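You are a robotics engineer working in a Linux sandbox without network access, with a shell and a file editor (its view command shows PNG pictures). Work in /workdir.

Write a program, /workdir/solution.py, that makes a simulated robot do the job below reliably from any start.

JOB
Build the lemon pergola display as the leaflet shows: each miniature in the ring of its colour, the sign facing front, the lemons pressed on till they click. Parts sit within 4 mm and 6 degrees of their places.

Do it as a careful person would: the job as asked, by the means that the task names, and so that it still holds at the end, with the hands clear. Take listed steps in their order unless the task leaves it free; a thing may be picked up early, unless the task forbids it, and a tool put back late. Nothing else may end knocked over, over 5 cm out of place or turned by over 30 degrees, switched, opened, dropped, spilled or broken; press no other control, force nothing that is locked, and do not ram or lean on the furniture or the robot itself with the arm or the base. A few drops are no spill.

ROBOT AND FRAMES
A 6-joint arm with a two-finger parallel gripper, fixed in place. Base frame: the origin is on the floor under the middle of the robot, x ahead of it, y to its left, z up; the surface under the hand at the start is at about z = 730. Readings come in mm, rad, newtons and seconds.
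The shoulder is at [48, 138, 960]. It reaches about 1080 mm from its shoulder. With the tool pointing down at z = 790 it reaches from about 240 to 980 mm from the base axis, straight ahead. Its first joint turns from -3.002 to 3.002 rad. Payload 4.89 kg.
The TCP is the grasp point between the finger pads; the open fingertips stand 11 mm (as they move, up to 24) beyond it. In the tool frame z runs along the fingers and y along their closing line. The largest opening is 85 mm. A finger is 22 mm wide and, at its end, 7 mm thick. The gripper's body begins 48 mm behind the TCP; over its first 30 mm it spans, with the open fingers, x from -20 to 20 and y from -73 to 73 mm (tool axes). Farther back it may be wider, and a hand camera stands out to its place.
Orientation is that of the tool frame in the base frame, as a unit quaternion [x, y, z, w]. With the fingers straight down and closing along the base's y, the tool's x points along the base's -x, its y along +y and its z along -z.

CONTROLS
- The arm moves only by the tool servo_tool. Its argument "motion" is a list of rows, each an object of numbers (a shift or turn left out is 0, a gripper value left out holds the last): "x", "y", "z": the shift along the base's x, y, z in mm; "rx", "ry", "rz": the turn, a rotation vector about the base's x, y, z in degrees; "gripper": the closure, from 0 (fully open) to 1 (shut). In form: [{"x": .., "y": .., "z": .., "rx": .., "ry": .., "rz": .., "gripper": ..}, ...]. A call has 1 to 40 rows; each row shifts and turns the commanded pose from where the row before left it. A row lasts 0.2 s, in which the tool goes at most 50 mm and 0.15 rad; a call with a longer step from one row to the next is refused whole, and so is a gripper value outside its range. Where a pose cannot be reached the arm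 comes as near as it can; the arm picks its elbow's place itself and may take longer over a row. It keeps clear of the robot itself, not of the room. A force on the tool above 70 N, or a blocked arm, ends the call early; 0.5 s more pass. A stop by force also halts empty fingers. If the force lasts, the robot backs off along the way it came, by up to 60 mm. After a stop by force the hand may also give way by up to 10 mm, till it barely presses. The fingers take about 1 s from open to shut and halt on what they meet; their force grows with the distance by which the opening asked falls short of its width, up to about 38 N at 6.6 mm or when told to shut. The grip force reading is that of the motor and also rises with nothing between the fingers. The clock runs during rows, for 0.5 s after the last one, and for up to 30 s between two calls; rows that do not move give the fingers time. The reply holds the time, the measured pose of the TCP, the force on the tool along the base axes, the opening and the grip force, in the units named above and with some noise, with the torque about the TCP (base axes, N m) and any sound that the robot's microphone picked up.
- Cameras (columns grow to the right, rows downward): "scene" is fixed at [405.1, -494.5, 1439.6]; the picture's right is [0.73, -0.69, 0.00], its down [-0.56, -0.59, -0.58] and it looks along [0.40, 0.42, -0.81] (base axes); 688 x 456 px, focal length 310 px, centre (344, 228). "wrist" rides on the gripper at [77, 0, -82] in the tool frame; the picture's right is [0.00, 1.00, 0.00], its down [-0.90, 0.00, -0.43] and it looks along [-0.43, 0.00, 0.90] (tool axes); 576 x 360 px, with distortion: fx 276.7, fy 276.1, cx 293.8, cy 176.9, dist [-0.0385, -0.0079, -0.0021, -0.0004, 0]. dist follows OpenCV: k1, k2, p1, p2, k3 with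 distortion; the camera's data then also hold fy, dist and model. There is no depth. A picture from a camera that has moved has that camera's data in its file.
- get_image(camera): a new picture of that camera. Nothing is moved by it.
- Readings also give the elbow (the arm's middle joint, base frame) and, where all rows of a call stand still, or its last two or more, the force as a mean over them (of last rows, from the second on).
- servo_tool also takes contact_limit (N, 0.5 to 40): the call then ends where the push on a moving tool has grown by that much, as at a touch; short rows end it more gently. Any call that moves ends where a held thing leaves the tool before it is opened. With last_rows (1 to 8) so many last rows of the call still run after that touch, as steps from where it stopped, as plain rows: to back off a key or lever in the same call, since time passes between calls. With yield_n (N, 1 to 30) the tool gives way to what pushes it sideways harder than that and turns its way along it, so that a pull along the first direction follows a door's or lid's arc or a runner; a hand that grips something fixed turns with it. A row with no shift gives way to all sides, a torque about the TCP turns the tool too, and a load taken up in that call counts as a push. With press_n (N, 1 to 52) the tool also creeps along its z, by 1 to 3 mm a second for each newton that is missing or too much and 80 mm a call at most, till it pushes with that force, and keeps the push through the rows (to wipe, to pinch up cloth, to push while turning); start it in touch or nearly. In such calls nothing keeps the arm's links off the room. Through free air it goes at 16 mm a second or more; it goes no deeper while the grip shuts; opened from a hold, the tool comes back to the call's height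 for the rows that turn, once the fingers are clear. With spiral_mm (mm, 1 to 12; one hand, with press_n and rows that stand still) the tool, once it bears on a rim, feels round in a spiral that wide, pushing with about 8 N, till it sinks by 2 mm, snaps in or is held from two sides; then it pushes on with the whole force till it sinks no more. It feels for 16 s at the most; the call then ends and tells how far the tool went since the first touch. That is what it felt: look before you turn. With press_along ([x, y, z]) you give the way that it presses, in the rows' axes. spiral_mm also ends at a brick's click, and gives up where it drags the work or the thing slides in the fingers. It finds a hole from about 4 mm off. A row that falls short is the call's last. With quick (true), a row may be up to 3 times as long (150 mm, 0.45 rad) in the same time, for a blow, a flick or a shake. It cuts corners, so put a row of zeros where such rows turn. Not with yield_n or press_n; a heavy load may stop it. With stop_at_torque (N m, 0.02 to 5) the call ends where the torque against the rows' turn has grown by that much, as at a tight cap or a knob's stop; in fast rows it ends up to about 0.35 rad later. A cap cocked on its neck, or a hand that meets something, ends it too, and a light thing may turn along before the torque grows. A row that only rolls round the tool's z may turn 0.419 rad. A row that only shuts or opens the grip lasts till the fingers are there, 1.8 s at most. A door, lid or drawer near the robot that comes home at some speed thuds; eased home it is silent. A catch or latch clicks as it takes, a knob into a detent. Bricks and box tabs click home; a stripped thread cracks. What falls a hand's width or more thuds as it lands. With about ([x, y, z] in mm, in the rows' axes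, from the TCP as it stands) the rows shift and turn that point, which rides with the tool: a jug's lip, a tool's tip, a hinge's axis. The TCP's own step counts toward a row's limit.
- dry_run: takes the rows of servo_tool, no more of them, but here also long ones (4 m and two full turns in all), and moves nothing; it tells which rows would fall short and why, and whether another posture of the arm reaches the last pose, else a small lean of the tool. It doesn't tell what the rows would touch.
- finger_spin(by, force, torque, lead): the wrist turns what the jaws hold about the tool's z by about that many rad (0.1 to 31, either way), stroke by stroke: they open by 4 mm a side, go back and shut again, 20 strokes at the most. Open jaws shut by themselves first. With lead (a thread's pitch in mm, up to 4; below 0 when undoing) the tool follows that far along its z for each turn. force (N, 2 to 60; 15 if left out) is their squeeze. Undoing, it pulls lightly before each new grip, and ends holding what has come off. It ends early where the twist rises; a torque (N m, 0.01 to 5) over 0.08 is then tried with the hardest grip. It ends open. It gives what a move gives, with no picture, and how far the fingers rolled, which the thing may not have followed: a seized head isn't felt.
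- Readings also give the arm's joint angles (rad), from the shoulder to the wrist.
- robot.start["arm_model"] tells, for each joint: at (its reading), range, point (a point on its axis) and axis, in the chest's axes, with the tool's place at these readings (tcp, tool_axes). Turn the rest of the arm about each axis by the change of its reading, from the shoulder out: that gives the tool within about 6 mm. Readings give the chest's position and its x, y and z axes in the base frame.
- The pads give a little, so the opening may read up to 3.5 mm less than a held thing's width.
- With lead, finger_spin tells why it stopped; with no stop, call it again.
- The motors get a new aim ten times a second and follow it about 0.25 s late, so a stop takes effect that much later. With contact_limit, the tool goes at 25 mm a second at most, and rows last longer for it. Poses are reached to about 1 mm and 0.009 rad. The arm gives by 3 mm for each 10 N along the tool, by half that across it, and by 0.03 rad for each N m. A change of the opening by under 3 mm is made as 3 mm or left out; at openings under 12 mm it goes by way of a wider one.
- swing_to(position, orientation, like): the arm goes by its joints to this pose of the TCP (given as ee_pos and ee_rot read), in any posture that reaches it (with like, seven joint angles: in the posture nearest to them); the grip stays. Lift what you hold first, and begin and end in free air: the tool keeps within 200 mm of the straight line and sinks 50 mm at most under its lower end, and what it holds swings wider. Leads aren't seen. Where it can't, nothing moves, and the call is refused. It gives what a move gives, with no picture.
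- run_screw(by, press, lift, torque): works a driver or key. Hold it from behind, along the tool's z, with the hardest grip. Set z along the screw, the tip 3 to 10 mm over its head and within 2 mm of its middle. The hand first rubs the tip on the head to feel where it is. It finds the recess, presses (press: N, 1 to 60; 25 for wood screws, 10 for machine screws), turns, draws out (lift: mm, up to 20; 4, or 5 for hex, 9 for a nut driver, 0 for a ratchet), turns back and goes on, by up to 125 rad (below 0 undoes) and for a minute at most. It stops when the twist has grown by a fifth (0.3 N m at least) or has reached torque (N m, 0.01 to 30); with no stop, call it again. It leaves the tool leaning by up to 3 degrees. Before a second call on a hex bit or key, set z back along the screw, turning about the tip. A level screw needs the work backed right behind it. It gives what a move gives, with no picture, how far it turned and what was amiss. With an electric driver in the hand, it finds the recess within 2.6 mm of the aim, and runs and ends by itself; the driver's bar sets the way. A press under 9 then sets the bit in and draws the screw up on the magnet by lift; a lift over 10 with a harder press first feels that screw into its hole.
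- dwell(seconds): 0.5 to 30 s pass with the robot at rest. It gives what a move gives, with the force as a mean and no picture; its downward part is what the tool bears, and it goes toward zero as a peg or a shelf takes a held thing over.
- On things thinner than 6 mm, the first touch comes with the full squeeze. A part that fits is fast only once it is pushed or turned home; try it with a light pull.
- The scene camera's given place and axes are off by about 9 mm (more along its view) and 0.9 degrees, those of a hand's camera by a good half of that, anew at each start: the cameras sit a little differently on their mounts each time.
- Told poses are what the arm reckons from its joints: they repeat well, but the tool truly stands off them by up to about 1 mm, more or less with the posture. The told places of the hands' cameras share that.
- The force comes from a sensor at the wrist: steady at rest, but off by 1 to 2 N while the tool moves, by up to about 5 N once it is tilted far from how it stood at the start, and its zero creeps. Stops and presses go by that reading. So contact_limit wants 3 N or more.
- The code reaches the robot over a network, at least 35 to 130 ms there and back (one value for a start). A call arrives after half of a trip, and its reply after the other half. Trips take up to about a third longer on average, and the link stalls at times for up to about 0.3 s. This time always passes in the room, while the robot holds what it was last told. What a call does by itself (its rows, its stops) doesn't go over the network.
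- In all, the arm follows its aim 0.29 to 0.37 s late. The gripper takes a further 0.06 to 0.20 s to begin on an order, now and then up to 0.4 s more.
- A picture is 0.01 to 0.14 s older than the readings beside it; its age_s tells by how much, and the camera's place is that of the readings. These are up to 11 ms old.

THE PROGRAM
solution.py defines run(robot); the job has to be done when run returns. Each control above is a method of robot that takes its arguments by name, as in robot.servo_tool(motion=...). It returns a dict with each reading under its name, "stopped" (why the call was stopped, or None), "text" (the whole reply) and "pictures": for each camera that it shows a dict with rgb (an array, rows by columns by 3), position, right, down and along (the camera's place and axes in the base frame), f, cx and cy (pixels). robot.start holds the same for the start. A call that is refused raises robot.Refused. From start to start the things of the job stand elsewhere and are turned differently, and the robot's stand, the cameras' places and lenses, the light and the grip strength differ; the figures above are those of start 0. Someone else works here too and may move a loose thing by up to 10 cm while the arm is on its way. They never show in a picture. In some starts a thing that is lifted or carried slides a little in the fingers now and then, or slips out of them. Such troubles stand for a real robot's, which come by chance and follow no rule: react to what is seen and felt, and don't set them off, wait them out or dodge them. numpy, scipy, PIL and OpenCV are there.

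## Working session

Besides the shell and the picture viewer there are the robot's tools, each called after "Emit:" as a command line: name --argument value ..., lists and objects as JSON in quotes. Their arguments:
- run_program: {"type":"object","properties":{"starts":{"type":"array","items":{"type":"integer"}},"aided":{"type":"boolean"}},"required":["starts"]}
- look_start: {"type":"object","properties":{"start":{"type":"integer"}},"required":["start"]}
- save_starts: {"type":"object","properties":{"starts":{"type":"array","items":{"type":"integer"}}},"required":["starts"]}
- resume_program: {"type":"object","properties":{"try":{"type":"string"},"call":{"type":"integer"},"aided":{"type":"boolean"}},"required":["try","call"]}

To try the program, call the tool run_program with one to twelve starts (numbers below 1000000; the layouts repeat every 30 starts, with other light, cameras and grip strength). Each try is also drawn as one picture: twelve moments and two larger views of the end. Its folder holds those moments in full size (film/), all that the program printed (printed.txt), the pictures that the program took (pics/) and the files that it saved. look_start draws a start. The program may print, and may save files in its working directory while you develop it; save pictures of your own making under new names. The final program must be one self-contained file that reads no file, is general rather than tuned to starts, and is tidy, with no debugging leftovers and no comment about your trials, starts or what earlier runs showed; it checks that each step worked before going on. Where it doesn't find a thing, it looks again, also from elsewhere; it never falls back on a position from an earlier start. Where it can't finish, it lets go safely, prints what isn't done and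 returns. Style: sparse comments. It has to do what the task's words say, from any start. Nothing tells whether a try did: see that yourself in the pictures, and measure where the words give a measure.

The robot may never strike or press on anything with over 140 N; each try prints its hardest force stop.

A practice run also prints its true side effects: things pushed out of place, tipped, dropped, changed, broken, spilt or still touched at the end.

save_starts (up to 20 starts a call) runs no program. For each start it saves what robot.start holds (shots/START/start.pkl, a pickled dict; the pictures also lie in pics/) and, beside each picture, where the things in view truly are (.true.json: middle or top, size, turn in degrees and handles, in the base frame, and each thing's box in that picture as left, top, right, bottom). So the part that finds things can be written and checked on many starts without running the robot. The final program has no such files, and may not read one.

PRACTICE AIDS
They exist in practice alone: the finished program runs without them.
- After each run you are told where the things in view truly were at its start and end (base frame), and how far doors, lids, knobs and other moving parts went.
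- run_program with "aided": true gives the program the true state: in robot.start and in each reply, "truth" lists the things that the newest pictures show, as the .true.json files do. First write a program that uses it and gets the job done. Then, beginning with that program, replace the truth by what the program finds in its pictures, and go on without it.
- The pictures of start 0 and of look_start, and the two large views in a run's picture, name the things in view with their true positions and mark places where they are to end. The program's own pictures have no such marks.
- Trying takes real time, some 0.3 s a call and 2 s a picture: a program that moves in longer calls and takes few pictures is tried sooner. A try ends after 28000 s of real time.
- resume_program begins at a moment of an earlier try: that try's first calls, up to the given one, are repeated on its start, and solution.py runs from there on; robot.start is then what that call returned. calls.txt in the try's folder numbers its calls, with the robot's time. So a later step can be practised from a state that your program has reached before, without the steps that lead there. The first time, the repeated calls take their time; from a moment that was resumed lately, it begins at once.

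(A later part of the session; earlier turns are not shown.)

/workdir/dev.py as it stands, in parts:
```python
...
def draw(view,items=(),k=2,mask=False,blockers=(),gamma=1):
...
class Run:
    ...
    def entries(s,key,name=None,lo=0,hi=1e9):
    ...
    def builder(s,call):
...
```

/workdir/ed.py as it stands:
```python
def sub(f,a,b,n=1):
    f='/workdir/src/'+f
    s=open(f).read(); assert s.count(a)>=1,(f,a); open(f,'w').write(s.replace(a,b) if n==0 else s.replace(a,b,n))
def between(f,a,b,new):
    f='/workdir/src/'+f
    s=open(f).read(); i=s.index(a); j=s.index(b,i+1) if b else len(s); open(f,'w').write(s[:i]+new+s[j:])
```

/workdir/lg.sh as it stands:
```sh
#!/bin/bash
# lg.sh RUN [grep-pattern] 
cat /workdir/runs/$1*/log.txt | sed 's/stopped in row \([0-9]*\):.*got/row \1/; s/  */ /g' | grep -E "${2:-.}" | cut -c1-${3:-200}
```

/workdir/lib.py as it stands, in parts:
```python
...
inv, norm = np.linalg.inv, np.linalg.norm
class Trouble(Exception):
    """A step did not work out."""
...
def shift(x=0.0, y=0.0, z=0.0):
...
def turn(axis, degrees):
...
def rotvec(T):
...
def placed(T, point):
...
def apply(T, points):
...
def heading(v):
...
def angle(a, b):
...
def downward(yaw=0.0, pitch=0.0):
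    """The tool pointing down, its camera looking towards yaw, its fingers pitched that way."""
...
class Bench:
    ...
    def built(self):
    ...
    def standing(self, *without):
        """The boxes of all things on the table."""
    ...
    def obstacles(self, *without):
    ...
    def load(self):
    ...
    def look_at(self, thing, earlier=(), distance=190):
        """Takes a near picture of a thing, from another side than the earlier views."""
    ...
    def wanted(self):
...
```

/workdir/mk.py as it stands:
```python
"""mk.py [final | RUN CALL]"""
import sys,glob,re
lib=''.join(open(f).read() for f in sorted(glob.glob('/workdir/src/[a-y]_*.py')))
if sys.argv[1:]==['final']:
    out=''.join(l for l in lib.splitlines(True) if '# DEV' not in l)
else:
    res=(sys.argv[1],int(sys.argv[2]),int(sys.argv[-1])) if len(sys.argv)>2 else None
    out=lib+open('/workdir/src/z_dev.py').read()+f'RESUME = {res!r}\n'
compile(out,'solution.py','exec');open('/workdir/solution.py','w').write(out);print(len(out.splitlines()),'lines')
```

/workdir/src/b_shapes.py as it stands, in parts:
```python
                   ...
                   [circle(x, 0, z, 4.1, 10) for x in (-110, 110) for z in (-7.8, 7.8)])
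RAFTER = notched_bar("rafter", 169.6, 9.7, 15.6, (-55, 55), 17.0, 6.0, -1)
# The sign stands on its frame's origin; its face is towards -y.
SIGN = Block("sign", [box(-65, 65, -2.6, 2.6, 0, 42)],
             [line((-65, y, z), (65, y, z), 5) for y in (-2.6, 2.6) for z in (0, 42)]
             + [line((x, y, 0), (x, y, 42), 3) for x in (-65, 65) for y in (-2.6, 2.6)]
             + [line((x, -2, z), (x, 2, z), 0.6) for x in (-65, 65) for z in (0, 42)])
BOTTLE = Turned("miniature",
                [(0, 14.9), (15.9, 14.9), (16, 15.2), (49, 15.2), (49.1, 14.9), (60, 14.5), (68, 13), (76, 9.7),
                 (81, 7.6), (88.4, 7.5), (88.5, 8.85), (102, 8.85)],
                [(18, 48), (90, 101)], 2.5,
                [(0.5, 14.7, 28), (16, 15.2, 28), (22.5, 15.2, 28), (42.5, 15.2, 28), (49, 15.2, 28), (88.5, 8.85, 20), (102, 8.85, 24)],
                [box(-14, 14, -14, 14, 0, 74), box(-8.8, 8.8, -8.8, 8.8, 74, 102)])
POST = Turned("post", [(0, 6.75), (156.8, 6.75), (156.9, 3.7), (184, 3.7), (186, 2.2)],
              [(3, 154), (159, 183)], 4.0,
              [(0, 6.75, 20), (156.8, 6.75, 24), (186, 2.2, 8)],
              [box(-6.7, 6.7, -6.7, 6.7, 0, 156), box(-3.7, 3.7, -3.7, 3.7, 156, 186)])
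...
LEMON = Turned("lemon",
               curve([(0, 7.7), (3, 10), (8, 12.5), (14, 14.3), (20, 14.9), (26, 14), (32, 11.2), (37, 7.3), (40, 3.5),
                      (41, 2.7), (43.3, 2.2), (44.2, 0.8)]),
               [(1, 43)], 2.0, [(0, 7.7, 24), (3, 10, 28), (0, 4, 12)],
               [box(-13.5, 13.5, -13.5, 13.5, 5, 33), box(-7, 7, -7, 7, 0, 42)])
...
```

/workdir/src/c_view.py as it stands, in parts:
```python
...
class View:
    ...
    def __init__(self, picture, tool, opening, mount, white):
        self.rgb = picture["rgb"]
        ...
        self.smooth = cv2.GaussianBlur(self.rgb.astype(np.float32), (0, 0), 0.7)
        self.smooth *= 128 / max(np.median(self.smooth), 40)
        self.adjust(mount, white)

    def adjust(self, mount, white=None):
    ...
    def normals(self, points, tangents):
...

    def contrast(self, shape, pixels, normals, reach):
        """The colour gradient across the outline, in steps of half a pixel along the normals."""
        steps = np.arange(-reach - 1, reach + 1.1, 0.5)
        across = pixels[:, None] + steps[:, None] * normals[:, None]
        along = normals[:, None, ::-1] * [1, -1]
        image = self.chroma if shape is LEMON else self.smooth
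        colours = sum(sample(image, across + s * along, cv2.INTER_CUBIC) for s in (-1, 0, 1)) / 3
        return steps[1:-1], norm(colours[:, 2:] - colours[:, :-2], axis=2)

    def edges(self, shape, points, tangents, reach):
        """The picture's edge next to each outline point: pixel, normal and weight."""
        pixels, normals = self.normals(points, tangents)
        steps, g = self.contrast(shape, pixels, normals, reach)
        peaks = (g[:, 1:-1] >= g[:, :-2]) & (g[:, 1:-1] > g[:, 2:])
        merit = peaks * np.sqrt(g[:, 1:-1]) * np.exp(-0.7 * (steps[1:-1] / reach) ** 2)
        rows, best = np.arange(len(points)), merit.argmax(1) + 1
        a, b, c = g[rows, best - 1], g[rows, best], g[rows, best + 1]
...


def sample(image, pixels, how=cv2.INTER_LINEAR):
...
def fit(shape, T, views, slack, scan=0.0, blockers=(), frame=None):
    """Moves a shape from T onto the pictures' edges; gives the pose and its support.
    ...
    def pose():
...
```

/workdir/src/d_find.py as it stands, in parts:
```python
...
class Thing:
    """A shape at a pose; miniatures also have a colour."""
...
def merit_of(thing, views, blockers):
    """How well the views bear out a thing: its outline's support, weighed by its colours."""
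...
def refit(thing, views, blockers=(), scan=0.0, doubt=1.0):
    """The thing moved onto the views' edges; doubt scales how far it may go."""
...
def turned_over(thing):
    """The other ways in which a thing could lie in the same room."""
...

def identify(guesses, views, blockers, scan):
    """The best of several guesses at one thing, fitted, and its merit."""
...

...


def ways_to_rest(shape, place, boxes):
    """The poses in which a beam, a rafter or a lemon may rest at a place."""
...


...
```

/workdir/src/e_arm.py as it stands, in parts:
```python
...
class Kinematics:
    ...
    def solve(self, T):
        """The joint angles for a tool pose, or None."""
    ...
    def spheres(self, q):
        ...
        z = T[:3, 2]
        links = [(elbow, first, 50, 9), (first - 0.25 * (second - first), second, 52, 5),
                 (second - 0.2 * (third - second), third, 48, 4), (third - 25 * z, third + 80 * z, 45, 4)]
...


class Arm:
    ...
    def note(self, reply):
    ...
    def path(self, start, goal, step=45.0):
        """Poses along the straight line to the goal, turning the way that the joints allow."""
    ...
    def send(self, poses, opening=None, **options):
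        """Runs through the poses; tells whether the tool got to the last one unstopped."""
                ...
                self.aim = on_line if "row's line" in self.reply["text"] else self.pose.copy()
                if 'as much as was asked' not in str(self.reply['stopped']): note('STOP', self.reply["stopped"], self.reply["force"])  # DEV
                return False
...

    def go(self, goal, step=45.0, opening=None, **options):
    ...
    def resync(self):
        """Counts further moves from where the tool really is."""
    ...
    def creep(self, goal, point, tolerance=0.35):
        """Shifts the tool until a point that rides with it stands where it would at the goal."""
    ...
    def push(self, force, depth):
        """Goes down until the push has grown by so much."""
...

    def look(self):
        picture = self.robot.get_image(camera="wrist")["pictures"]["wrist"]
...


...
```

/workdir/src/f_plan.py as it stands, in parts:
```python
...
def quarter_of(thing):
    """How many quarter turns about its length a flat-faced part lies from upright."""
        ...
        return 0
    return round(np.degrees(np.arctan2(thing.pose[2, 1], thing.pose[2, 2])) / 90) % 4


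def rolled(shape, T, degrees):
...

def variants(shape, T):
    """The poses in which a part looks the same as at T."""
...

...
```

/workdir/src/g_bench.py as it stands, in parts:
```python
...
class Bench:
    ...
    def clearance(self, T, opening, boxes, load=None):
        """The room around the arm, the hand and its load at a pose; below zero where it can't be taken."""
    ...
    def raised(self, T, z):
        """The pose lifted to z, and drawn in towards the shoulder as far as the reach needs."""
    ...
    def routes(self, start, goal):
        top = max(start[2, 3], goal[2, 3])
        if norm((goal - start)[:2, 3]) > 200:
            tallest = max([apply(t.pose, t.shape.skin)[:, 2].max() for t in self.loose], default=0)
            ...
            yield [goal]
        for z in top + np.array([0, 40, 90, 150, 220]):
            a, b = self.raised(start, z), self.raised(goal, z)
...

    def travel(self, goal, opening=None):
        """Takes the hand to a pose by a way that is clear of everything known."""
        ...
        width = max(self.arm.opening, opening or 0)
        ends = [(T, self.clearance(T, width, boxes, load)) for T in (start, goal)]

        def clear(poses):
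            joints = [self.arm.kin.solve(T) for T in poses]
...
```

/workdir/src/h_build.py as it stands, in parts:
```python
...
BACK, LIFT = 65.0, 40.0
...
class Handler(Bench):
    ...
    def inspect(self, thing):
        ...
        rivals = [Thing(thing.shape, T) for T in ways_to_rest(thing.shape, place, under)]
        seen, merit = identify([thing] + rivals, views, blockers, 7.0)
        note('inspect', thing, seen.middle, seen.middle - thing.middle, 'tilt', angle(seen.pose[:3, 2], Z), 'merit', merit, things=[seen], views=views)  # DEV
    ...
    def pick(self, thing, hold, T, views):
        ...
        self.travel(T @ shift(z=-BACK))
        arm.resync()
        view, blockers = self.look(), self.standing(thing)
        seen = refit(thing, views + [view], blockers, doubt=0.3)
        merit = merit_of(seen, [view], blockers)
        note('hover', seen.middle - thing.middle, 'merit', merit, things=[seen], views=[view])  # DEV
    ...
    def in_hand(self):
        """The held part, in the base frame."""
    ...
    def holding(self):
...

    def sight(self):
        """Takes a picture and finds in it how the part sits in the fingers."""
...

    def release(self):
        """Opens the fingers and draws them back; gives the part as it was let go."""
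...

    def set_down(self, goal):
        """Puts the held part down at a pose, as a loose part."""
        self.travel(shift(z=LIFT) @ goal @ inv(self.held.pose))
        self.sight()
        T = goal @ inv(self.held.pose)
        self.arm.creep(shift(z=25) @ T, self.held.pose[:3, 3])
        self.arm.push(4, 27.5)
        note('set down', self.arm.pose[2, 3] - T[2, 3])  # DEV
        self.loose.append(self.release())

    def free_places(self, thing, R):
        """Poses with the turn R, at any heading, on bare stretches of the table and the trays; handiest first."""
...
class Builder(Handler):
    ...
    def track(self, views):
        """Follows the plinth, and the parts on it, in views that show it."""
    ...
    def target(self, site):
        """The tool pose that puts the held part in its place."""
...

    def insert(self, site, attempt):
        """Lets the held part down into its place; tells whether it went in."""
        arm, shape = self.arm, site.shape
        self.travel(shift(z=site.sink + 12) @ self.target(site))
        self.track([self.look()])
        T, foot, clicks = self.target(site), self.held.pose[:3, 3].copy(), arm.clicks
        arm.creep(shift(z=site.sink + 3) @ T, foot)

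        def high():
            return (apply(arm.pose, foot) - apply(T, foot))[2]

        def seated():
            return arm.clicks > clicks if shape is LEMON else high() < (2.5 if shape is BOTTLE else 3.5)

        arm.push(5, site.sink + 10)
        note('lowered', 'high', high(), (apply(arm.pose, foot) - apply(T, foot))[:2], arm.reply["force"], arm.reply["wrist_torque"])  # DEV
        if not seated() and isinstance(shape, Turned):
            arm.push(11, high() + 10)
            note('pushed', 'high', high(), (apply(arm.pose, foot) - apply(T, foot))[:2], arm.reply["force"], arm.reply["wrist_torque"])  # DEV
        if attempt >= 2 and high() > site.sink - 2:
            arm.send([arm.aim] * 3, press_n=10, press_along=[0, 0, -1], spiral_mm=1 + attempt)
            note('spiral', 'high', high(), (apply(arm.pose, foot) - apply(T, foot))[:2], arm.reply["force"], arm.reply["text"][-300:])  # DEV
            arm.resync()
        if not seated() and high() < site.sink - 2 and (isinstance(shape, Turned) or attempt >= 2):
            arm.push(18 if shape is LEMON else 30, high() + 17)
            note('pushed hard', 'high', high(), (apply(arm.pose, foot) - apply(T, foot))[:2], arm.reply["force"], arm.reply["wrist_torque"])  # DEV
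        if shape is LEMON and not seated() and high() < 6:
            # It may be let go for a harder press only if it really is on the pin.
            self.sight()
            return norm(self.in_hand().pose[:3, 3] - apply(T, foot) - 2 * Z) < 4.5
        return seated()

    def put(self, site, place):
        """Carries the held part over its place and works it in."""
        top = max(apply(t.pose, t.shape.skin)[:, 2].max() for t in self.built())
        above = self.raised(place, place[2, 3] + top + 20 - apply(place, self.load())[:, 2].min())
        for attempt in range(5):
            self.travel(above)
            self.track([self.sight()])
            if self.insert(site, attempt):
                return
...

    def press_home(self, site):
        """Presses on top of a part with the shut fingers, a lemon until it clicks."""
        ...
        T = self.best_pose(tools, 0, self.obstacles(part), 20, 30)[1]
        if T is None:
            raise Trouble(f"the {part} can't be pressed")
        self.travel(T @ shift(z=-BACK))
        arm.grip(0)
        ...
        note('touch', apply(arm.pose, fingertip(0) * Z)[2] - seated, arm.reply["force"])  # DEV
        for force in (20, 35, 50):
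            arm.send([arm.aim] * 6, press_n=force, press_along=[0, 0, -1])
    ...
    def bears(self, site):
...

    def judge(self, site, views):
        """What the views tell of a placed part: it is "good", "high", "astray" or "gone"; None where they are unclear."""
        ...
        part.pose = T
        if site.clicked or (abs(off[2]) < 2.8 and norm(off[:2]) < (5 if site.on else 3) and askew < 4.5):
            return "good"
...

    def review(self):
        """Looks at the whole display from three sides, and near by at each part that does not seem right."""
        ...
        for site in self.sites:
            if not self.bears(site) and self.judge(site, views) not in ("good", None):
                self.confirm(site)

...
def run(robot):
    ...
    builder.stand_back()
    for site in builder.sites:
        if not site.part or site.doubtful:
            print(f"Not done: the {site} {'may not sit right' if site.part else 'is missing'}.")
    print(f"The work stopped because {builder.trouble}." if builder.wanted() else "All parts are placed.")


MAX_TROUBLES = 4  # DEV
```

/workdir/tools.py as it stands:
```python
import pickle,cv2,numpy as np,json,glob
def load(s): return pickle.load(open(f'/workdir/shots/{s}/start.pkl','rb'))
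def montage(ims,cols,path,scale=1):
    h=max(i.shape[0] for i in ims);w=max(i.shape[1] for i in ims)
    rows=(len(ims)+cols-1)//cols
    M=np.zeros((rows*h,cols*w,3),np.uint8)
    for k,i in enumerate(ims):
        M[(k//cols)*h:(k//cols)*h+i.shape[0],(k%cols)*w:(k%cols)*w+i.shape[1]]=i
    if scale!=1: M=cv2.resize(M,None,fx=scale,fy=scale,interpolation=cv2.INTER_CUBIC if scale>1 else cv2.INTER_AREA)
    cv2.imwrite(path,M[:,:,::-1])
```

```bash
cd /workdir && python3 - <<'E'
from ed import *
sub('e_arm.py','first - 0.25 * (second - first)','first - 0.16 * (second - first)')
between('g_bench.py','''        for z in top + np.array([0, 40''','''    def travel(''','''        for pans in ((0, 0), (0, 12), (12, 0), (12, 12), (-12, 0), (0, -12)):
            out, back = (shift(*base) @ turn(Z, pan) @ shift(*-base) @ T for pan, T in zip(pans, (start, goal)))
            for z in top + np.array([0, 40, 90, 150, 220]):
                a, b = self.raised(out, z), self.raised(back, z)
                yield [out, a, b, back, goal]
                inner = self.raised(placed(downward(), self.plinth.pose[:3, 3] * [0.6, 1, 1]), z)
                yield [out, a, inner, b, back, goal]

''')
sub('g_bench.py','''        top = max(start[2, 3], goal[2, 3])
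''','''        """Ways to try, as lists of stops: straight, over the top, and with a swing aside at either end."""
        top, base = max(start[2, 3], goal[2, 3]), self.arm.kin.base
''')
between('g_bench.py','''        def clear(poses):''','''    def look(self):''','''        legs = {}

        def clear(poses):
            joints = [self.arm.kin.solve(T) for T in poses]
            if any(q is None for q in joints[1:]):
                return False
            if np.abs(np.diff([q for q in joints if q is not None], axis=0)).max(initial=0) > 0.7:
                return False
            for T in poses[1:]:
                need = min([22] + [min(room - 2, 5) + 0.12 * (norm((T - E)[:2, 3]) + 80 * norm(rotvec(T @ inv(E))))
                                   for E, room in ends])
                if self.clearance(T, width, boxes, load) < need:
                    return False
            return True

        def leg(a, b):
            key = a.tobytes() + b.tobytes()
            if key not in legs:
                poses = self.arm.path(a, b, 30 if self.held else 40)
                legs[key] = poses + [b] * 2 if clear([a] + poses) else None
            return legs[key]

        for stops in self.routes(start, goal):
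            pairs = [(a, b) for a, b in zip([start] + stops, stops) if not np.allclose(a, b, atol=1e-3)]
            if all(leg(a, b) for a, b in pairs):
                if not self.arm.send([T for a, b in pairs for T in leg(a, b)][:-2], opening):
                    raise Trouble(f"the arm was stopped on its way ({self.arm.reply['stopped']})")
                return
        raise Trouble("there is no clear way for the arm")

''')
sub('g_bench.py','''for T in (start, goal)]

        legs = {}''','''for T in (start, goal)]
        legs = {}''')
E
./lg.sh 020_start2 | sed -n '/^ *39[0-9].*checkpoint/,/^ *43[0-9].*checkpoint/p' | grep -v -E 'creep|track'| cut -c1-140; echo; ./lg.sh 020_start8 | awk '$1>=331 && $1<=505' | grep -v -E 'creep|track|hover|firm|press|STOP'| cut -c1-140;./lg.sh 020_start8 | awk '$1>=660' | grep -v -E 'track|good'| cut -c1-100 | tail -24
```

```text
 331 617.7 measure beam [-0.3 -0.5 0.2] 1.17 merit 0.82
 331 617.7 --- checkpoint 12 cpu 55.44
 335 624.6 inspect rafter [569.3 -400.3 742.7] [0.1 0.3 -0.1] tilt 88.91 merit 0.71
 335 624.6 stage rafter 10.97 tilts 1.09 68.00 open 23 [-12.0 22.1 0.0] to [636.4 -43.7 920.1]
 340 637.8 shut 16.00 [0.8 -1.0 2.1] [0.3 -0.4 0.7]
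 343 647.8 in hand slid [0.8 -0.1 -1.1] [0.0 0.7 -0.1] merit 0.69
 346 655.7 set down 1.63
 348 659.4 --- checkpoint 12 cpu 59.80
 352 678.3 inspect rafter [611.4 -35.4 904.3] [-1.7 2.1 -9.2] tilt 1.73 merit 0.66
 352 678.3 plan 0.47 tilts 1.73 0.00 open 24 [-12.0 0.0 19.2]
 355 682.5 TROUBLE the rafter is not where it was
 379 707.6 surveyed 8 8 [-0.1 0.0 0.1]
 379 707.6 --- checkpoint 12 cpu 78.58
 383 729.5 inspect rafter [614.4 -38.6 911.9] [-5.7 -5.4 -0.1] tilt 0.78 merit 0.79
 383 729.5 plan 0.43 tilts 0.78 0.00 open 24 [12.0 -0.0 19.2]
 388 740.2 shut 10.10 [0.7 0.0 -0.4] [-0.8 0.4 0.6]
 391 743.5 in hand slid [2.7 0.1 -2.4] [0.0 -1.9 0.0] merit 0.79
 396 749.5 lowered high 8.82 [0.8 0.5] [0.6 -0.1 0.1] [0.0 0.1 -0.0]
 399 752.3 in hand slid [-0.5 0.2 -0.9] [0.0 -0.5 0.1] merit 0.79
 406 760.4 lowered high 7.87 [0.1 0.3] [0.9 -0.3 0.6] [0.0 0.2 0.0]
 409 763.2 in hand slid [0.0 -0.2 -0.7] [-0.0 -0.3 -0.1] merit 0.83
 416 771.2 lowered high 7.48 [0.2 -0.1] [1.0 -0.4 0.7] [0.1 0.2 -0.0]
 417 773.9 pushed hard high -5.30 [1.6 -0.9] [0.6 -1.0 24.8] [0.0 0.3 0.0]
 423 781.2 measure rafter [-0.3 -3.3 5.0] 1.57 merit 0.85
 423 781.2 --- checkpoint 12 cpu 92.56
 427 787.4 inspect rafter [626.8 -47.7 909.8] [-0.2 -0.7 -0.0] tilt 0.27 merit 0.85
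 427 787.4 plan 0.30 tilts 0.27 0.00 open 24 [12.0 -0.0 19.2]
 432 796.9 shut 10.10 [0.9 -0.3 0.0] [-0.3 0.9 1.0]
 435 800.1 in hand slid [2.1 -0.0 -3.0] [-0.0 -1.8 0.1] merit 0.79
 439 805.4 lowered high 8.40 [0.4 -0.5] [1.1 -0.4 0.2] [0.1 0.2 -0.0]
 442 808.3 in hand slid [-0.0 0.1 -0.4] [0.0 -0.3 -0.1] merit 0.81
 449 816.2 lowered high 8.04 [0.5 0.2] [1.3 -0.4 0.9] [0.1 0.2 0.0]
 452 819.0 in hand slid [-0.0 0.0 -0.4] [0.0 -0.4 -0.1] merit 0.81
 456 824.1 lowered high 8.04 [0.5 -0.5] [1.3 -0.4 1.2] [0.1 0.2 -0.0]
 457 827.0 pushed hard high -6.10 [1.6 -1.5] [0.0 -1.1 25.7] [0.1 0.3 0.0]
 463 835.1 measure rafter [-0.4 -1.7 2.9] 2.71 merit 0.86
 468 851.6 touch 2.79 [1.2 -0.1 0.9]
 475 863.2 measure rafter [-0.5 -1.3 3.0] 2.74 merit 0.86
 482 880.7 touch 3.03 [0.9 -0.5 0.9]
 489 892.3 measure rafter [-0.6 -1.1 3.0] 2.74 merit 0.86
 496 909.8 touch 2.60 [1.2 -0.2 0.7]
 501 917.7 --- checkpoint 13 cpu 94.54
 505 924.5 inspect rafter [571.4 -216.1 754.1] [-0.0 -0.3 0.1] tilt 0.12 merit 0.79
 505 924.5 plan 0.37 tilts 0.12 0.00 open 24 [-12.0 0.0 19.2]
 675 1216.3 in hand firm [0.0 -0.0 0.3] [-0.0 0.4 0.0] merit 0.30
 675 1216.3 in hand slid [0.7 -0.0 -0.6] [-0.0 1.2 0.1] merit 0.31
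 677 1217.7 creep [0.7 0.7 -9.1] [3.3 0.7 -0.0]
 678 1219.5 creep [0.3 0.1 -0.4] [1.6 1.8 -4.8]
 679 1222.8 lowered high 1.21 [-0.8 -0.5] [1.3 -4.4 7.6] [0.8 0.6 0.1]
 680 1224.2 SOUND heard: snap
 680 1224.2 pushed high 0.18 [-0.5 -0.4] [1.2 -4.5 5.6] [0.8 0.6 0.1]
 682 1227.0 STOP None [1.1 -4.5 5.8]
 685 1231.4 measure lemon [-0.1 0.8 0.5] 0.85 merit 0.57
 685 1231.4 --- checkpoint 20 cpu 105.77
 691 1242.2 measure yellow miniature [-1.1 -0.6 0.7] 0.20 merit 0.64
 691 1242.2 measure orange miniature [0.3 -0.4 0.6] 0.26 merit 0.71
 691 1242.2 measure green miniature [-0.2 -0.5 0.5] 0.22 merit 0.68
 691 1242.2 measure blue miniature [0.3 -0.1 0.1] 0.38 merit 0.72
 691 1242.2 measure red miniature [0.1 0.9 1.6] 0.47 merit 0.74
 691 1242.2 measure sign [-0.2 0.7 -0.0] 1.80 merit 1.05
 691 1242.2 measure rafter [-0.9 0.7 0.5] 0.21 merit 0.85
 691 1242.2 measure rafter [-0.5 0.8 0.6] 0.67 merit 0.88
 691 1242.2 measure rafter [-0.3 0.5 0.6] 0.71 merit 0.85
 691 1242.2 measure rafter [-0.9 0.3 0.5] 0.67 merit 0.84
 691 1242.2 measure lemon [-0.2 -0.1 0.6] 0.50 merit 0.61
 691 1242.2 measure lemon [0.2 0.0 1.2] 0.86 merit 0.68
 691 1242.2 measure lemon [-0.5 0.5 0.4] 1.93 merit 0.62
 691 1242.2 measure lemon [-0.1 0.8 1.0] 0.39 merit 0.67
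```

```bash
cd /workdir && for f in runs/015* runs/020*; do echo == $f; cat $f/log.txt | awk '/ inspect /{p=($4=="sign"||$4=="post"||$4=="beam"||$4=="rafter"||$4=="lemon")?$4:"bot"} /in hand firm/{f=$NF} /in hand slid/{s=sprintf("%s[%s %s r%s] %.2f", substr(p,1,3), substr($6,2), substr($8,1,length($8)-1), $10, $NF-f)} / lowered /{printf "%s h%s | ", s, $5}'; echo; done; python3 - <<'E'
from dev import *
r=Run('020_start8')
E=list(r.entries('in hand','rafter',385,395))+list(r.entries('in hand','rafter',505,530))
print([e[0][:80] for e in E])
ims=[draw(E[k][2][0],[(RAFTER,E[k][1][0].pose),(RAFTER,E[k+1][1][0].pose)],3,gamma=.7)[:,560:1160] for k in (0,2)]
cv2.imwrite('tmp/a.png',np.hstack(ims)[...,::-1])
E
```

```text
== runs/015_start9
bot[-0.2 1.0 r0.4] 0.02 h5.21 | bot[1.5 -2.6 r-1.0] 0.04 h-0.52 | bot[1.1 -1.2 r-0.9] 0.02 h0.92 | bot[0.1 0.5 r-0.5] 0.07 h0.32 | bot[-0.3 0.7 r-0.5] 0.05 h0.48 | sig[1.1 -10.3 r-1.8] 0.02 h-0.40 | pos[0.5 -0.9 r-0.2] 0.03 h0.93 | pos[0.2 -0.7 r0.1] 0.03 h0.80 | pos[0.6 -0.4 r-0.1] 0.01 h1.10 | pos[0.7 -0.7 r-0.5] 0.16 h2.23 | bea[0.1 -0.3 r0.2] 0.04 h0.91 | bea[0.3 -0.6 r0.3] 0.05 h0.69 | raf[-0.7 -1.4 r-1.5] 0.09 h2.16 | raf[0.1 -1.5 r-1.1] 0.06 h1.87 | raf[-0.7 -1.9 r-1.5] 0.14 h3.49 | raf[0.7 0.3 r2.0] 0.01 h3.17 | raf[0.9 -0.7 r0.2] 0.04 h3.15 | 
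== runs/020_start2
bot[-0.4 0.8 r0.5] 0.00 h4.54 | bot[-1.2 1.9 r0.1] 0.06 h0.05 | bot[-0.8 2.3 r-0.0] 0.06 h0.58 | bot[-1.2 1.9 r0.2] 0.06 h0.90 | bot[-1.0 2.0 r-0.2] 0.09 h-1.67 | sig[-0.4 1.5 r-0.3] 0.08 h5.36 | sig[-0.3 1.1 r0.9] 0.03 h4.74 | sig[0.7 1.3 r0.2] 0.16 h1.35 | pos[-0.1 0.2 r-0.3] 0.02 h0.01 | pos[-0.2 0.6 r-0.3] 0.03 h-0.01 | pos[0.1 -0.3 r-0.4] 0.05 h0.66 | pos[-0.4 -0.2 r-0.1] 0.06 h-0.22 | bea[0.5 -0.6 r0.3] 0.03 h-0.19 | bea[0.3 -0.7 r-0.1] 0.06 h0.09 | raf[4.9 -0.4 r-2.0] 0.06 h1.06 | raf[4.8 -1.6 r-1.9] 0.05 h-1.14 | raf[4.4 -2.0 r-1.9] 0.10 h6.87 | raf[-0.3 -0.6 r-0.4] 0.02 h6.54 | raf[-0.4 -0.9 r-0.3] 0.03 h6.72 | raf[4.3 -2.2 r-2.0] 0.04 h-0.33 | raf[4.0 -1.7 r-2.6] 0.13 h6.57 | raf[-0.5 -1.4 r-0.4] 0.28 h7.18 | raf[0.3 0.7 r0.1] 0.15 h6.48 | raf[4.7 -1.5 r-2.1] 0.02 h-0.66 | lem[0.0 -0.2 r-1.4] 0.01 h0.88 | lem[-0.0 0.1 r-0.4] 0.00 h1.34 | lem[-3.3 -2.1 r-0.7] 0.20 h1.10 | lem[-0.1 1.3 r-1.6] 0.03 h1.09 | 
== runs/020_start3
bot[-1.1 1.4 r0.1] 0.15 h3.83 | bot[-0.5 1.3 r0.1] 0.03 h-0.16 | bot[-0.8 1.5 r-0.0] 0.06 h0.38 | bot[-0.6 1.2 r-0.2] 0.05 h0.24 | bot[-0.4 1.1 r0.0] 0.02 h0.66 | sig[-0.5 -0.2 r-0.2] 0.04 h-0.64 | pos[-0.0 -0.3 r-0.3] 0.02 h0.82 | pos[0.3 -0.5 r-0.3] 0.02 h0.42 | pos[1.5 -1.5 r-0.5] 0.08 h1.11 | pos[0.5 -0.6 r-0.3] 0.01 h-0.28 | 
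== runs/020_start4
bot[-0.4 0.3 r-0.5] 0.11 h3.35 | bot[-0.4 -0.1 r-0.3] 0.04 h-0.32 | bot[-0.4 0.7 r-0.3] 0.04 h-0.35 | bot[-0.6 1.1 r-0.0] 0.05 h-0.25 | bot[-0.7 1.0 r-0.8] 0.16 h-0.89 | sig[-0.6 1.6 r-3.2] 0.32 h0.94 | pos[0.2 -0.1 r-0.5] 0.10 h0.40 | pos[-0.4 -0.4 r-0.3] 0.09 h0.67 | pos[-0.4 -0.5 r-0.5] 0.13 h0.16 | pos[-0.6 -0.4 r-0.2] 0.16 h-0.11 | bea[1.1 -0.4 r0.2] 0.13 h0.34 | bea[0.0 -0.9 r0.5] 0.26 h0.40 | raf[0.1 -2.6 r-0.9] 0.33 h2.03 | raf[-0.2 -1.7 r-1.0] 0.32 h0.96 | raf[0.7 -1.4 r-0.4] 0.39 h1.47 | raf[1.5 -0.3 r-7.7] 0.21 h-0.66 | lem[-0.0 -0.3 r-0.2] 0.00 h0.94 | lem[-1.7 2.5 r-0.7] 0.07 h1.34 | lem[0.4 -0.3 r-0.1] 0.02 h0.97 | lem[-1.6 2.2 r0.1] 0.04 h1.19 | 
== runs/020_start7
bot[-0.6 0.8 r-0.2] 0.06 h4.85 | bot[-0.7 0.7 r-0.1] 0.03 h-0.31 | bot[-1.3 1.6 r-0.1] 0.10 h-0.75 | bot[-1.1 1.5 r0.3] 0.04 h0.04 | bot[-0.6 0.1 r-0.0] 0.04 h-0.12 | 
== runs/020_start8
bot[-1.2 2.0 r0.6] 0.03 h4.99 | bot[-0.8 1.2 r0.7] 0.09 h-1.55 | bot[-1.1 2.0 r0.1] 0.06 h0.36 | bot[-0.9 1.5 r0.3] 0.03 h0.11 | bot[-1.2 1.9 r0.1] 0.09 h-1.55 | sig[0.3 1.3 r-1.0] 0.08 h-1.49 | pos[0.8 -0.3 r0.4] 0.01 h0.29 | pos[-0.8 -1.2 r1.2] 0.13 h8.04 | pos[0.9 -0.9 r-0.6] 0.04 h0.16 | pos[1.2 -0.9 r-0.3] 0.04 h0.28 | bea[0.1 -1.2 r0.3] 0.12 h1.32 | bea[0.1 -0.6 r0.3] 0.03 h0.25 | raf[2.7 -2.4 r-1.9] 0.11 h8.82 | raf[-0.5 -0.9 r-0.5] 0.05 h7.87 | raf[0.0 -0.7 r-0.3] 0.07 h7.48 | raf[2.1 -3.0 r-1.8] 0.21 h8.40 | raf[-0.0 -0.4 r-0.3] 0.01 h8.04 | raf[-0.0 -0.4 r-0.4] 0.01 h8.04 | raf[1.9 -1.9 r-1.8] 0.07 h2.74 | raf[2.9 -2.2 r-1.4] 0.10 h1.93 | raf[1.5 -1.2 r-1.8] 0.12 h8.24 | raf[0.3 -0.7 r-0.3] 0.01 h2.45 | lem[0.2 -1.6 r-0.5] 0.00 h1.04 | lem[-0.8 1.7 r-0.0] 0.06 h12.55 | lem[-1.2 1.4 r0.8] 0.05 h0.85 | lem[0.6 -0.5 r-0.1] 0.05 h1.09 | lem[0.7 -0.6 r1.2] 0.01 h1.21 | 
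[' 391  743.5 in hand firm [-0.0 0.0 -0.0] [0.0 0.0 0.0] merit 0.68', ' 391  743.5 in hand slid [2.7 0.1 -2.4] [0.0 -1.9 0.0] merit 0.79', ' 513  941.5 in hand firm [0.1 0.1 -0.0] [0.0 0.0 -0.0] merit 0.71', ' 513  941.5 in hand slid [1.9 0.3 -1.9] [0.0 -1.8 -0.1] merit 0.78']
```

View /workdir/tmp/a.png

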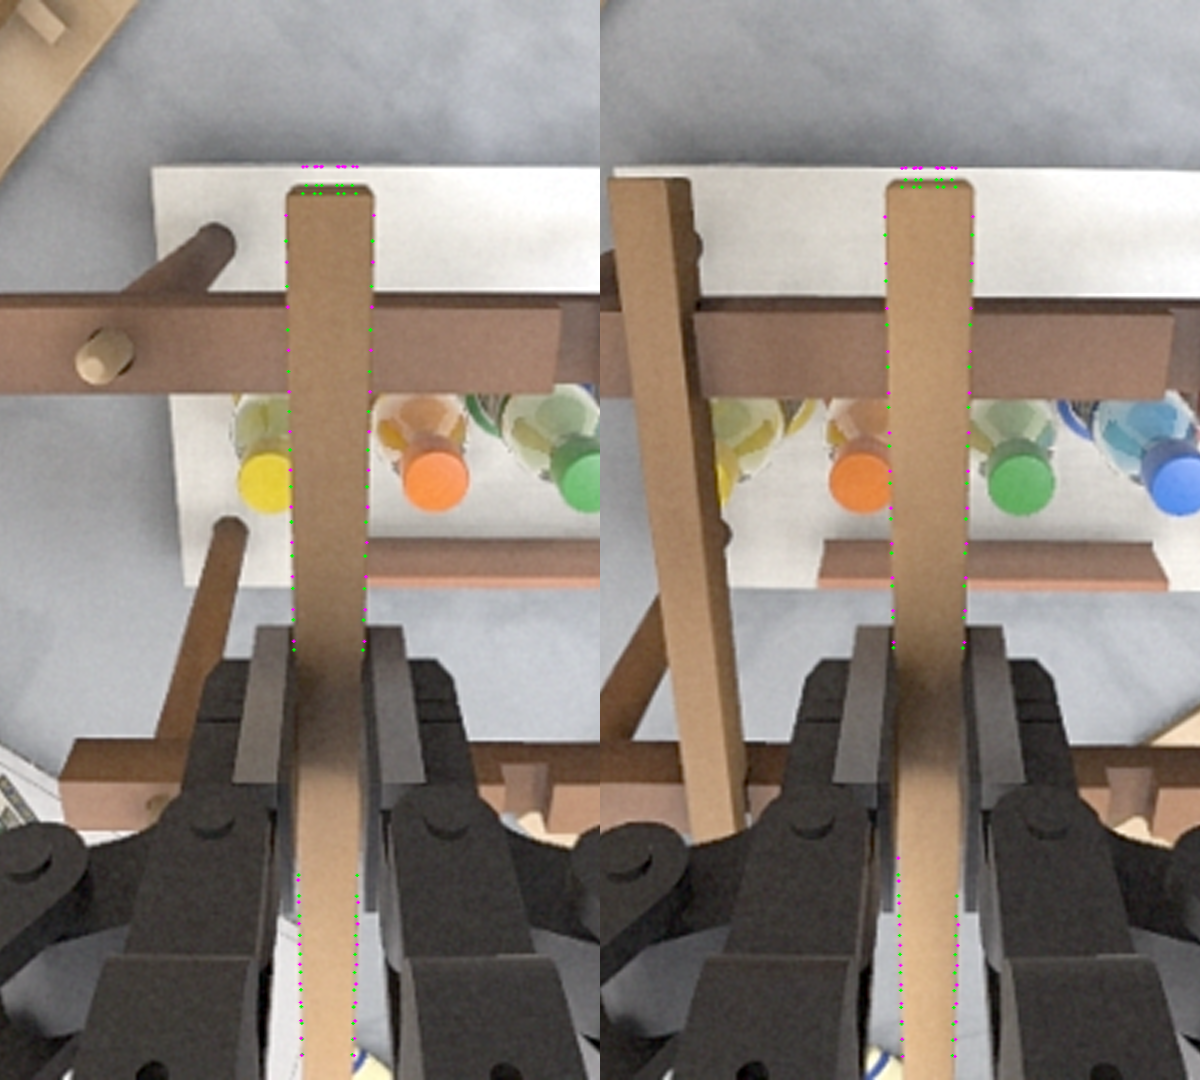

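```bash
cd /workdir && python3 - <<'E'
from ed import *
sub('b_shapes.py','"rafter", 169.6, 9.7,','"rafter", 169.6, 9.85,')
sub('c_view.py','''        self.smooth *= 128 / max(np.median(self.smooth), 40)
''','''        self.smooth *= 128 / max(np.median(self.smooth), 40)
        self.twin = None
''')
between('c_view.py','''    def contrast(self''','''    def edges(self''','''    def contrast(self, shape, pixels, normals, reach):
        """The colour gradient across the outline, in steps of half a pixel along the normals.

        With a twin picture, only edges count that both show at the same pixels.
        """
        steps = np.arange(-reach - 1, reach + 1.1, 0.5)
        across = pixels[:, None] + steps[:, None] * normals[:, None]
        along = normals[:, None, ::-1] * [1, -1]
        image = self.chroma if shape is LEMON else self.smooth
        colours = sum(sample(image, across + s * along, cv2.INTER_CUBIC) for s in (-1, 0, 1)) / 3
        gradient = norm(colours[:, 2:] - colours[:, :-2], axis=2)
        if self.twin:
            gradient = np.minimum(gradient, self.twin.contrast(shape, pixels, normals, reach)[1])
        return steps[1:-1], gradient

''')
between('d_find.py','''def identify(''','''def ways_to_rest''','''def identify(guesses, views, blockers, scan, thorough=False):
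    """The best of several guesses at one thing, fitted, and its merit."""
    def ranked(things):
        return sorted(((merit_of(thing, views, blockers), thing) for thing in things), key=lambda r: -r[0])

    best = ranked([refit(guess, views, blockers, scan) for guess in guesses])[0][1]
    if best.shape is SIGN or (thorough and isinstance(best.shape, Block)):
        # Long parallel edges are easily taken for one another.
        jogs = [Thing(best.shape, best.pose @ shift(y=y, z=z)) for y in range(-8, 9, 4) for z in (-7, -2, 2, 7)]
        best = ranked([best] + [refit(jog, views, blockers) for jog in jogs])[0][1]
    return ranked([best] + [refit(other, views, blockers, 3.0) for other in turned_over(best)])[0][::-1]


''')
sub('h_build.py','identify([thing] + rivals, views, blockers, 7.0)','identify([thing] + rivals, views, blockers, 7.0, True)')
between('h_build.py','''    def sight(self):''','''    def release(self):''','''    def sight(self, T):
        """Finds how the part sits in the fingers, from pictures at T and beside it; gives them."""
        boxes, views = self.obstacles(), []
        asides = [shift(x, y, 8) @ T for x, y in product((-9, 9), repeat=2)]
        for pose in (max(asides, key=lambda P: self.clearance(P, self.arm.opening, boxes, self.load())), T):
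            self.travel(pose)
            if not self.holding():
                raise Trouble(f"the {self.held} has slipped out")
            views.append(self.look())
        view = copy.copy(views[1])
        view.twin = views[0]
        part, pads = self.in_hand(), self.arm.pose @ shift(z=15)
        blockers, free = self.standing(), 1.0 if part.shape is LEMON else 0.02
        firm = fit(part.shape, part.pose, [view], (0.3, 0.2, free, 0.003, free / 25, 0.003), 0, blockers, pads)
        slid = fit(part.shape, part.pose, [view], (3, 0.3, 3, 0.006, 0.06, 0.006), 10, blockers, pads)
        for (T, merit), tag in zip((firm, slid), ('firm', 'slid')): note('in hand', tag, (inv(pads) @ T @ inv(part.pose) @ pads)[:3, 3], np.degrees(rotvec(inv(pads) @ T @ inv(part.pose) @ pads)), 'merit', merit, things=[Thing(part.shape, T), part], views=views)  # DEV
        self.held.pose = inv(self.arm.pose) @ (slid if slid[1] > firm[1] + 0.07 else firm)[0]
        return views

''')
between('h_build.py','''    def set_down(self''','''    def free_places''','''    def set_down(self, goal):
        """Puts the held part down at a pose, as a loose part."""
        self.sight(shift(z=LIFT) @ goal @ inv(self.held.pose))
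        T = goal @ inv(self.held.pose)
        self.arm.creep(shift(z=25) @ T, self.held.pose[:3, 3])
        self.arm.push(4, 27.5)
        note('set down', self.arm.pose[2, 3] - T[2, 3])  # DEV
        self.loose.append(settled(self.release()))

''')
sub('f_plan.py','''def variants(shape, T):''','''def settled(thing):
    """The thing once it has tipped onto its nearest face."""
    shape, T = thing.shape, thing.pose
    if isinstance(shape, Block):
        flat = rolled(shape, T, 90 * quarter_of(thing) - heading(T[2, 2:0:-1]))
        T = shift(z=apply(T, shape.skin)[:, 2].min() - apply(flat, shape.skin)[:, 2].min()) @ flat
    return Thing(shape, T, thing.colour)


def variants(shape, T):''')
sub('f_plan.py','round(np.degrees(np.arctan2(thing.pose[2, 1], thing.pose[2, 2])) / 90) % 4','round(heading(thing.pose[2, 2:0:-1]) / 90) % 4')
between('h_build.py','''    def insert(self''','''    def press_home''','''    def insert(self, site, attempt):
        """Lets the held part down into its place; tells whether it went in. Later attempts feel about for it."""
        arm, shape = self.arm, site.shape
        self.travel(shift(z=site.sink + 12) @ self.target(site))
        self.track([self.look()])
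        T, foot, clicks = self.target(site), self.held.pose[:3, 3].copy(), arm.clicks
        if shape in (RAFTER, SIGN):
            T = shift(*site.pose(self.plinth.pose)[:3, 0] * (0, 0, 2, -2, 4, -4)[attempt]) @ T
        arm.creep(shift(z=site.sink + 3) @ T, foot)

        def high():
            return (apply(arm.pose, foot) - apply(T, foot))[2]

        def entered():
            return high() < site.sink - 2

        def seated():
            return arm.clicks > clicks if shape is LEMON else high() < (1.8 if shape is BOTTLE else 3.2)

        arm.push(5, site.sink + 10)
        note('lowered', 'high', high(), (apply(arm.pose, foot) - apply(T, foot))[:2], arm.reply["force"], arm.reply["wrist_torque"])  # DEV
        if not seated() and shape is not RAFTER and (entered() or shape in (BOTTLE, POST)):
            arm.push(11, high() + 10)
            note('pushed', 'high', high(), (apply(arm.pose, foot) - apply(T, foot))[:2], arm.reply["force"], arm.reply["wrist_torque"])  # DEV
        if attempt >= 2 and not entered():
            arm.send([arm.aim] * 3, press_n=10, press_along=[0, 0, -1], spiral_mm=1 + attempt)
            note('spiral', 'high', high(), (apply(arm.pose, foot) - apply(T, foot))[:2], arm.reply["force"], arm.reply["text"][-300:])  # DEV
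            arm.resync()
        if not seated() and entered() and (isinstance(shape, Turned) or (attempt >= 2 and shape is not RAFTER)):
            arm.push(26 if shape in (BOTTLE, POST) else 18, high() + 15)
            note('pushed hard', 'high', high(), (apply(arm.pose, foot) - apply(T, foot))[:2], arm.reply["force"], arm.reply["wrist_torque"])  # DEV
        if shape is LEMON and not seated() and high() < 6:
            # It may be let go for a harder press only if it really is on the pin.
            part = refit(self.in_hand(), [self.look()], self.standing(), 6.0, 0.5)
            return norm(part.pose[:3, 3] - apply(T, foot) - 2 * Z) < 4.5
        return seated() or (shape is BOTTLE and high() < 5)

    def put(self, site, place):
        """Carries the held part over its place and works it in."""
        top = max(apply(t.pose, t.shape.skin)[:, 2].max() for t in self.built())
        above = self.raised(place, place[2, 3] + top + 20 - apply(place, self.load())[:, 2].min())
        for attempt in range(6):
            self.track(self.sight(above)[1:])
            if self.insert(site, attempt):
                return
            self.arm.go(shift(z=site.sink + 14) @ self.arm.aim, 4)
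        raise Trouble(f"the {self.held} does not go in")

''')
sub('h_build.py','''        if T is None:
            raise Trouble(f"the {part} can't be pressed")
''','''        if T is None:
            return
''')
sub('h_build.py','for force in (20, 35, 50):','for force in (20, 35, 50) if part.shape is LEMON else (20, 35):')
sub('h_build.py','''        arm.resync()
        arm.go(shift(z=BACK) @ arm.aim, 10)
''','''        arm.resync()
        arm.go(shift(z=BACK) @ arm.aim, 10)
        arm.resync()
''')
between('h_build.py','''        if site.clicked or (abs(off[2])''','''    def review(self''','''        in_line = norm(off[:2]) < (5 if site.on else 3) and askew < 4.8
        if site.clicked or (in_line and abs(off[2]) < slack):
            return "good"
        return "high" if shape is LEMON or (in_line and off[2] > 0 and shape is not RAFTER) else "astray"

    def confirm(self, site, slack=2.0):
        """Checks that the part sits in its place, and presses it home where it stands high."""
        views, verdict = [self.look()], None
        for presses in range(3):
            views.append(self.look_at(site.part, views))
            self.track(views[-2:])
            verdict = self.judge(site, views[-2:], slack if presses == 0 else 3.2)
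            if site.shape is LEMON and not site.clicked and verdict != "gone":
                verdict = "high"
            if verdict == "high" and presses < 2:
                self.press_home(site)
                views = [self.look()]
            elif verdict:
                break
        site.doubtful = verdict != "good"
        if verdict and site.doubtful and not self.bears(site) and (site.shape is not LEMON or verdict == "gone"):
            self.loose.append(site.part)
            site.part, site.clicked = None, False
        if verdict == "gone":
            raise Trouble(f"the {site} has fallen")

''')
sub('h_build.py','def judge(self, site, views):','def judge(self, site, views, slack):')
sub('h_build.py','''            if not self.bears(site) and self.judge(site, views) not in ("good", None):
                self.confirm(site)''','''            if site.doubtful or (not self.bears(site) and self.judge(site, views, 3.2) not in ("good", None)):
                self.confirm(site, 3.2)''')
sub('e_arm.py','''note('STOP', self.reply["stopped"], self.reply["force"])''','''note('STOP', self.reply["stopped"], self.reply["force"], (self.pose - last)[:3, 3], [l for l in self.reply['text'].split('\\n')[9:] if not l.startswith(('chest', 'joints allow', 'elbow'))])''')
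sub('h_build.py','''    print(f"The work stopped''','''    if builder.wanted(): print('\\n'.join(open('log.txt').read().split('\\n')[-2:]))  # DEV
    print(f"The work stopped''')
sub('h_build.py','''    for site in builder.sites:
        if not site.part or site.doubtful:
            print(f"Not done: the {site} {'may not sit right' if site.part else 'is missing'}.")
''','''    for site in builder.sites:
        if site.part and site.doubtful:
            print(f"Not sure: the {site} may not sit right.")
''')
between('h_build.py','''    if builder.wanted(): print(''','''MAX_TROUBLES = 4''','''    missing = Counter(str(Thing(shape, None, colour)) for shape, colour in builder.wanted())
    if missing:
        print(f"Not placed: {', '.join(f'{count} x {name}' for name, count in missing.items())}; {builder.trouble}.")
    else:
        print("All parts are placed.")


''')
sub('h_build.py','MAX_TROUBLES = 4','MAX_TROUBLES = 5')
E
grep -n "sight(" src/*.py | cut -c1-120; python3 - <<'E'
from dev import *
r=Run('020_start8');b=r.builder(348)
t=[t for t in b.loose if t.shape is RAFTER][-1];s=settled(t);print(t.middle,angle(t.pose[:3,2],Z),s.middle,angle(s.pose[:3,2],Z))
vs=[r.view(350),r.view(352)]
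for g in (t,s):
    t0=time.time();x,m=identify([g],vs,b.standing(t),7.,True);print(x.middle,angle(x.pose[:3,2],Z),m,time.time()-t0)
E
python3 mk.py
```

```text
src/h_build.py:133:    def sight(self, T):
src/h_build.py:163:        self.sight(shift(z=LIFT) @ goal @ inv(self.held.pose))
src/h_build.py:255:            self.track(self.sight(above)[1:])
[613.09 -37.6  913.54] 21.88474856576885 [613.09 -37.6  912.26] 0.009031337617286712
[614.92 -38.54 911.71] 0.188915446083392 0.8242203104016363 0.8748021125793457
[614.92 -38.55 911.71] 0.18001068028986553 0.826279298044605 0.9132359027862549
1953 lines
```

```bash
cd /workdir && ls && wc -l src/*.py && python3 mk.py && python3 -c "import ast;ast.parse(open('solution.py').read())" && ls runs | tail -20
```

```text
cal0.py
dev.py
dev0.py
ed.py
ex.py
exlib.py
lg.sh
lib.py
m1.py
m2.py
mk.py
par.sh
pics
runs
shots
show.py
solution.py
src
src_bak1
start0
t1.py
t10.py
t11.py
t12.py
t2.py
t3.py
t4.py
t5.py
t6.py
t7.py
t8.py
t9.py
tmp
tools.py
  157 src/a_base.py
  190 src/b_shapes.py
  250 src/c_view.py
  290 src/d_find.py
  170 src/e_arm.py
  124 src/f_plan.py
  226 src/g_bench.py
  472 src/h_build.py
   73 src/z_dev.py
 1952 total
1953 lines
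006_start8
006_start9
007_start2
008_start2
009_start2
010_start2
011_start2
012_start2
013_start2
014_start2
015_start9
016_start9
017_start9
018_start9
019_start9
020_start2
020_start3
020_start4
020_start7
020_start8
```

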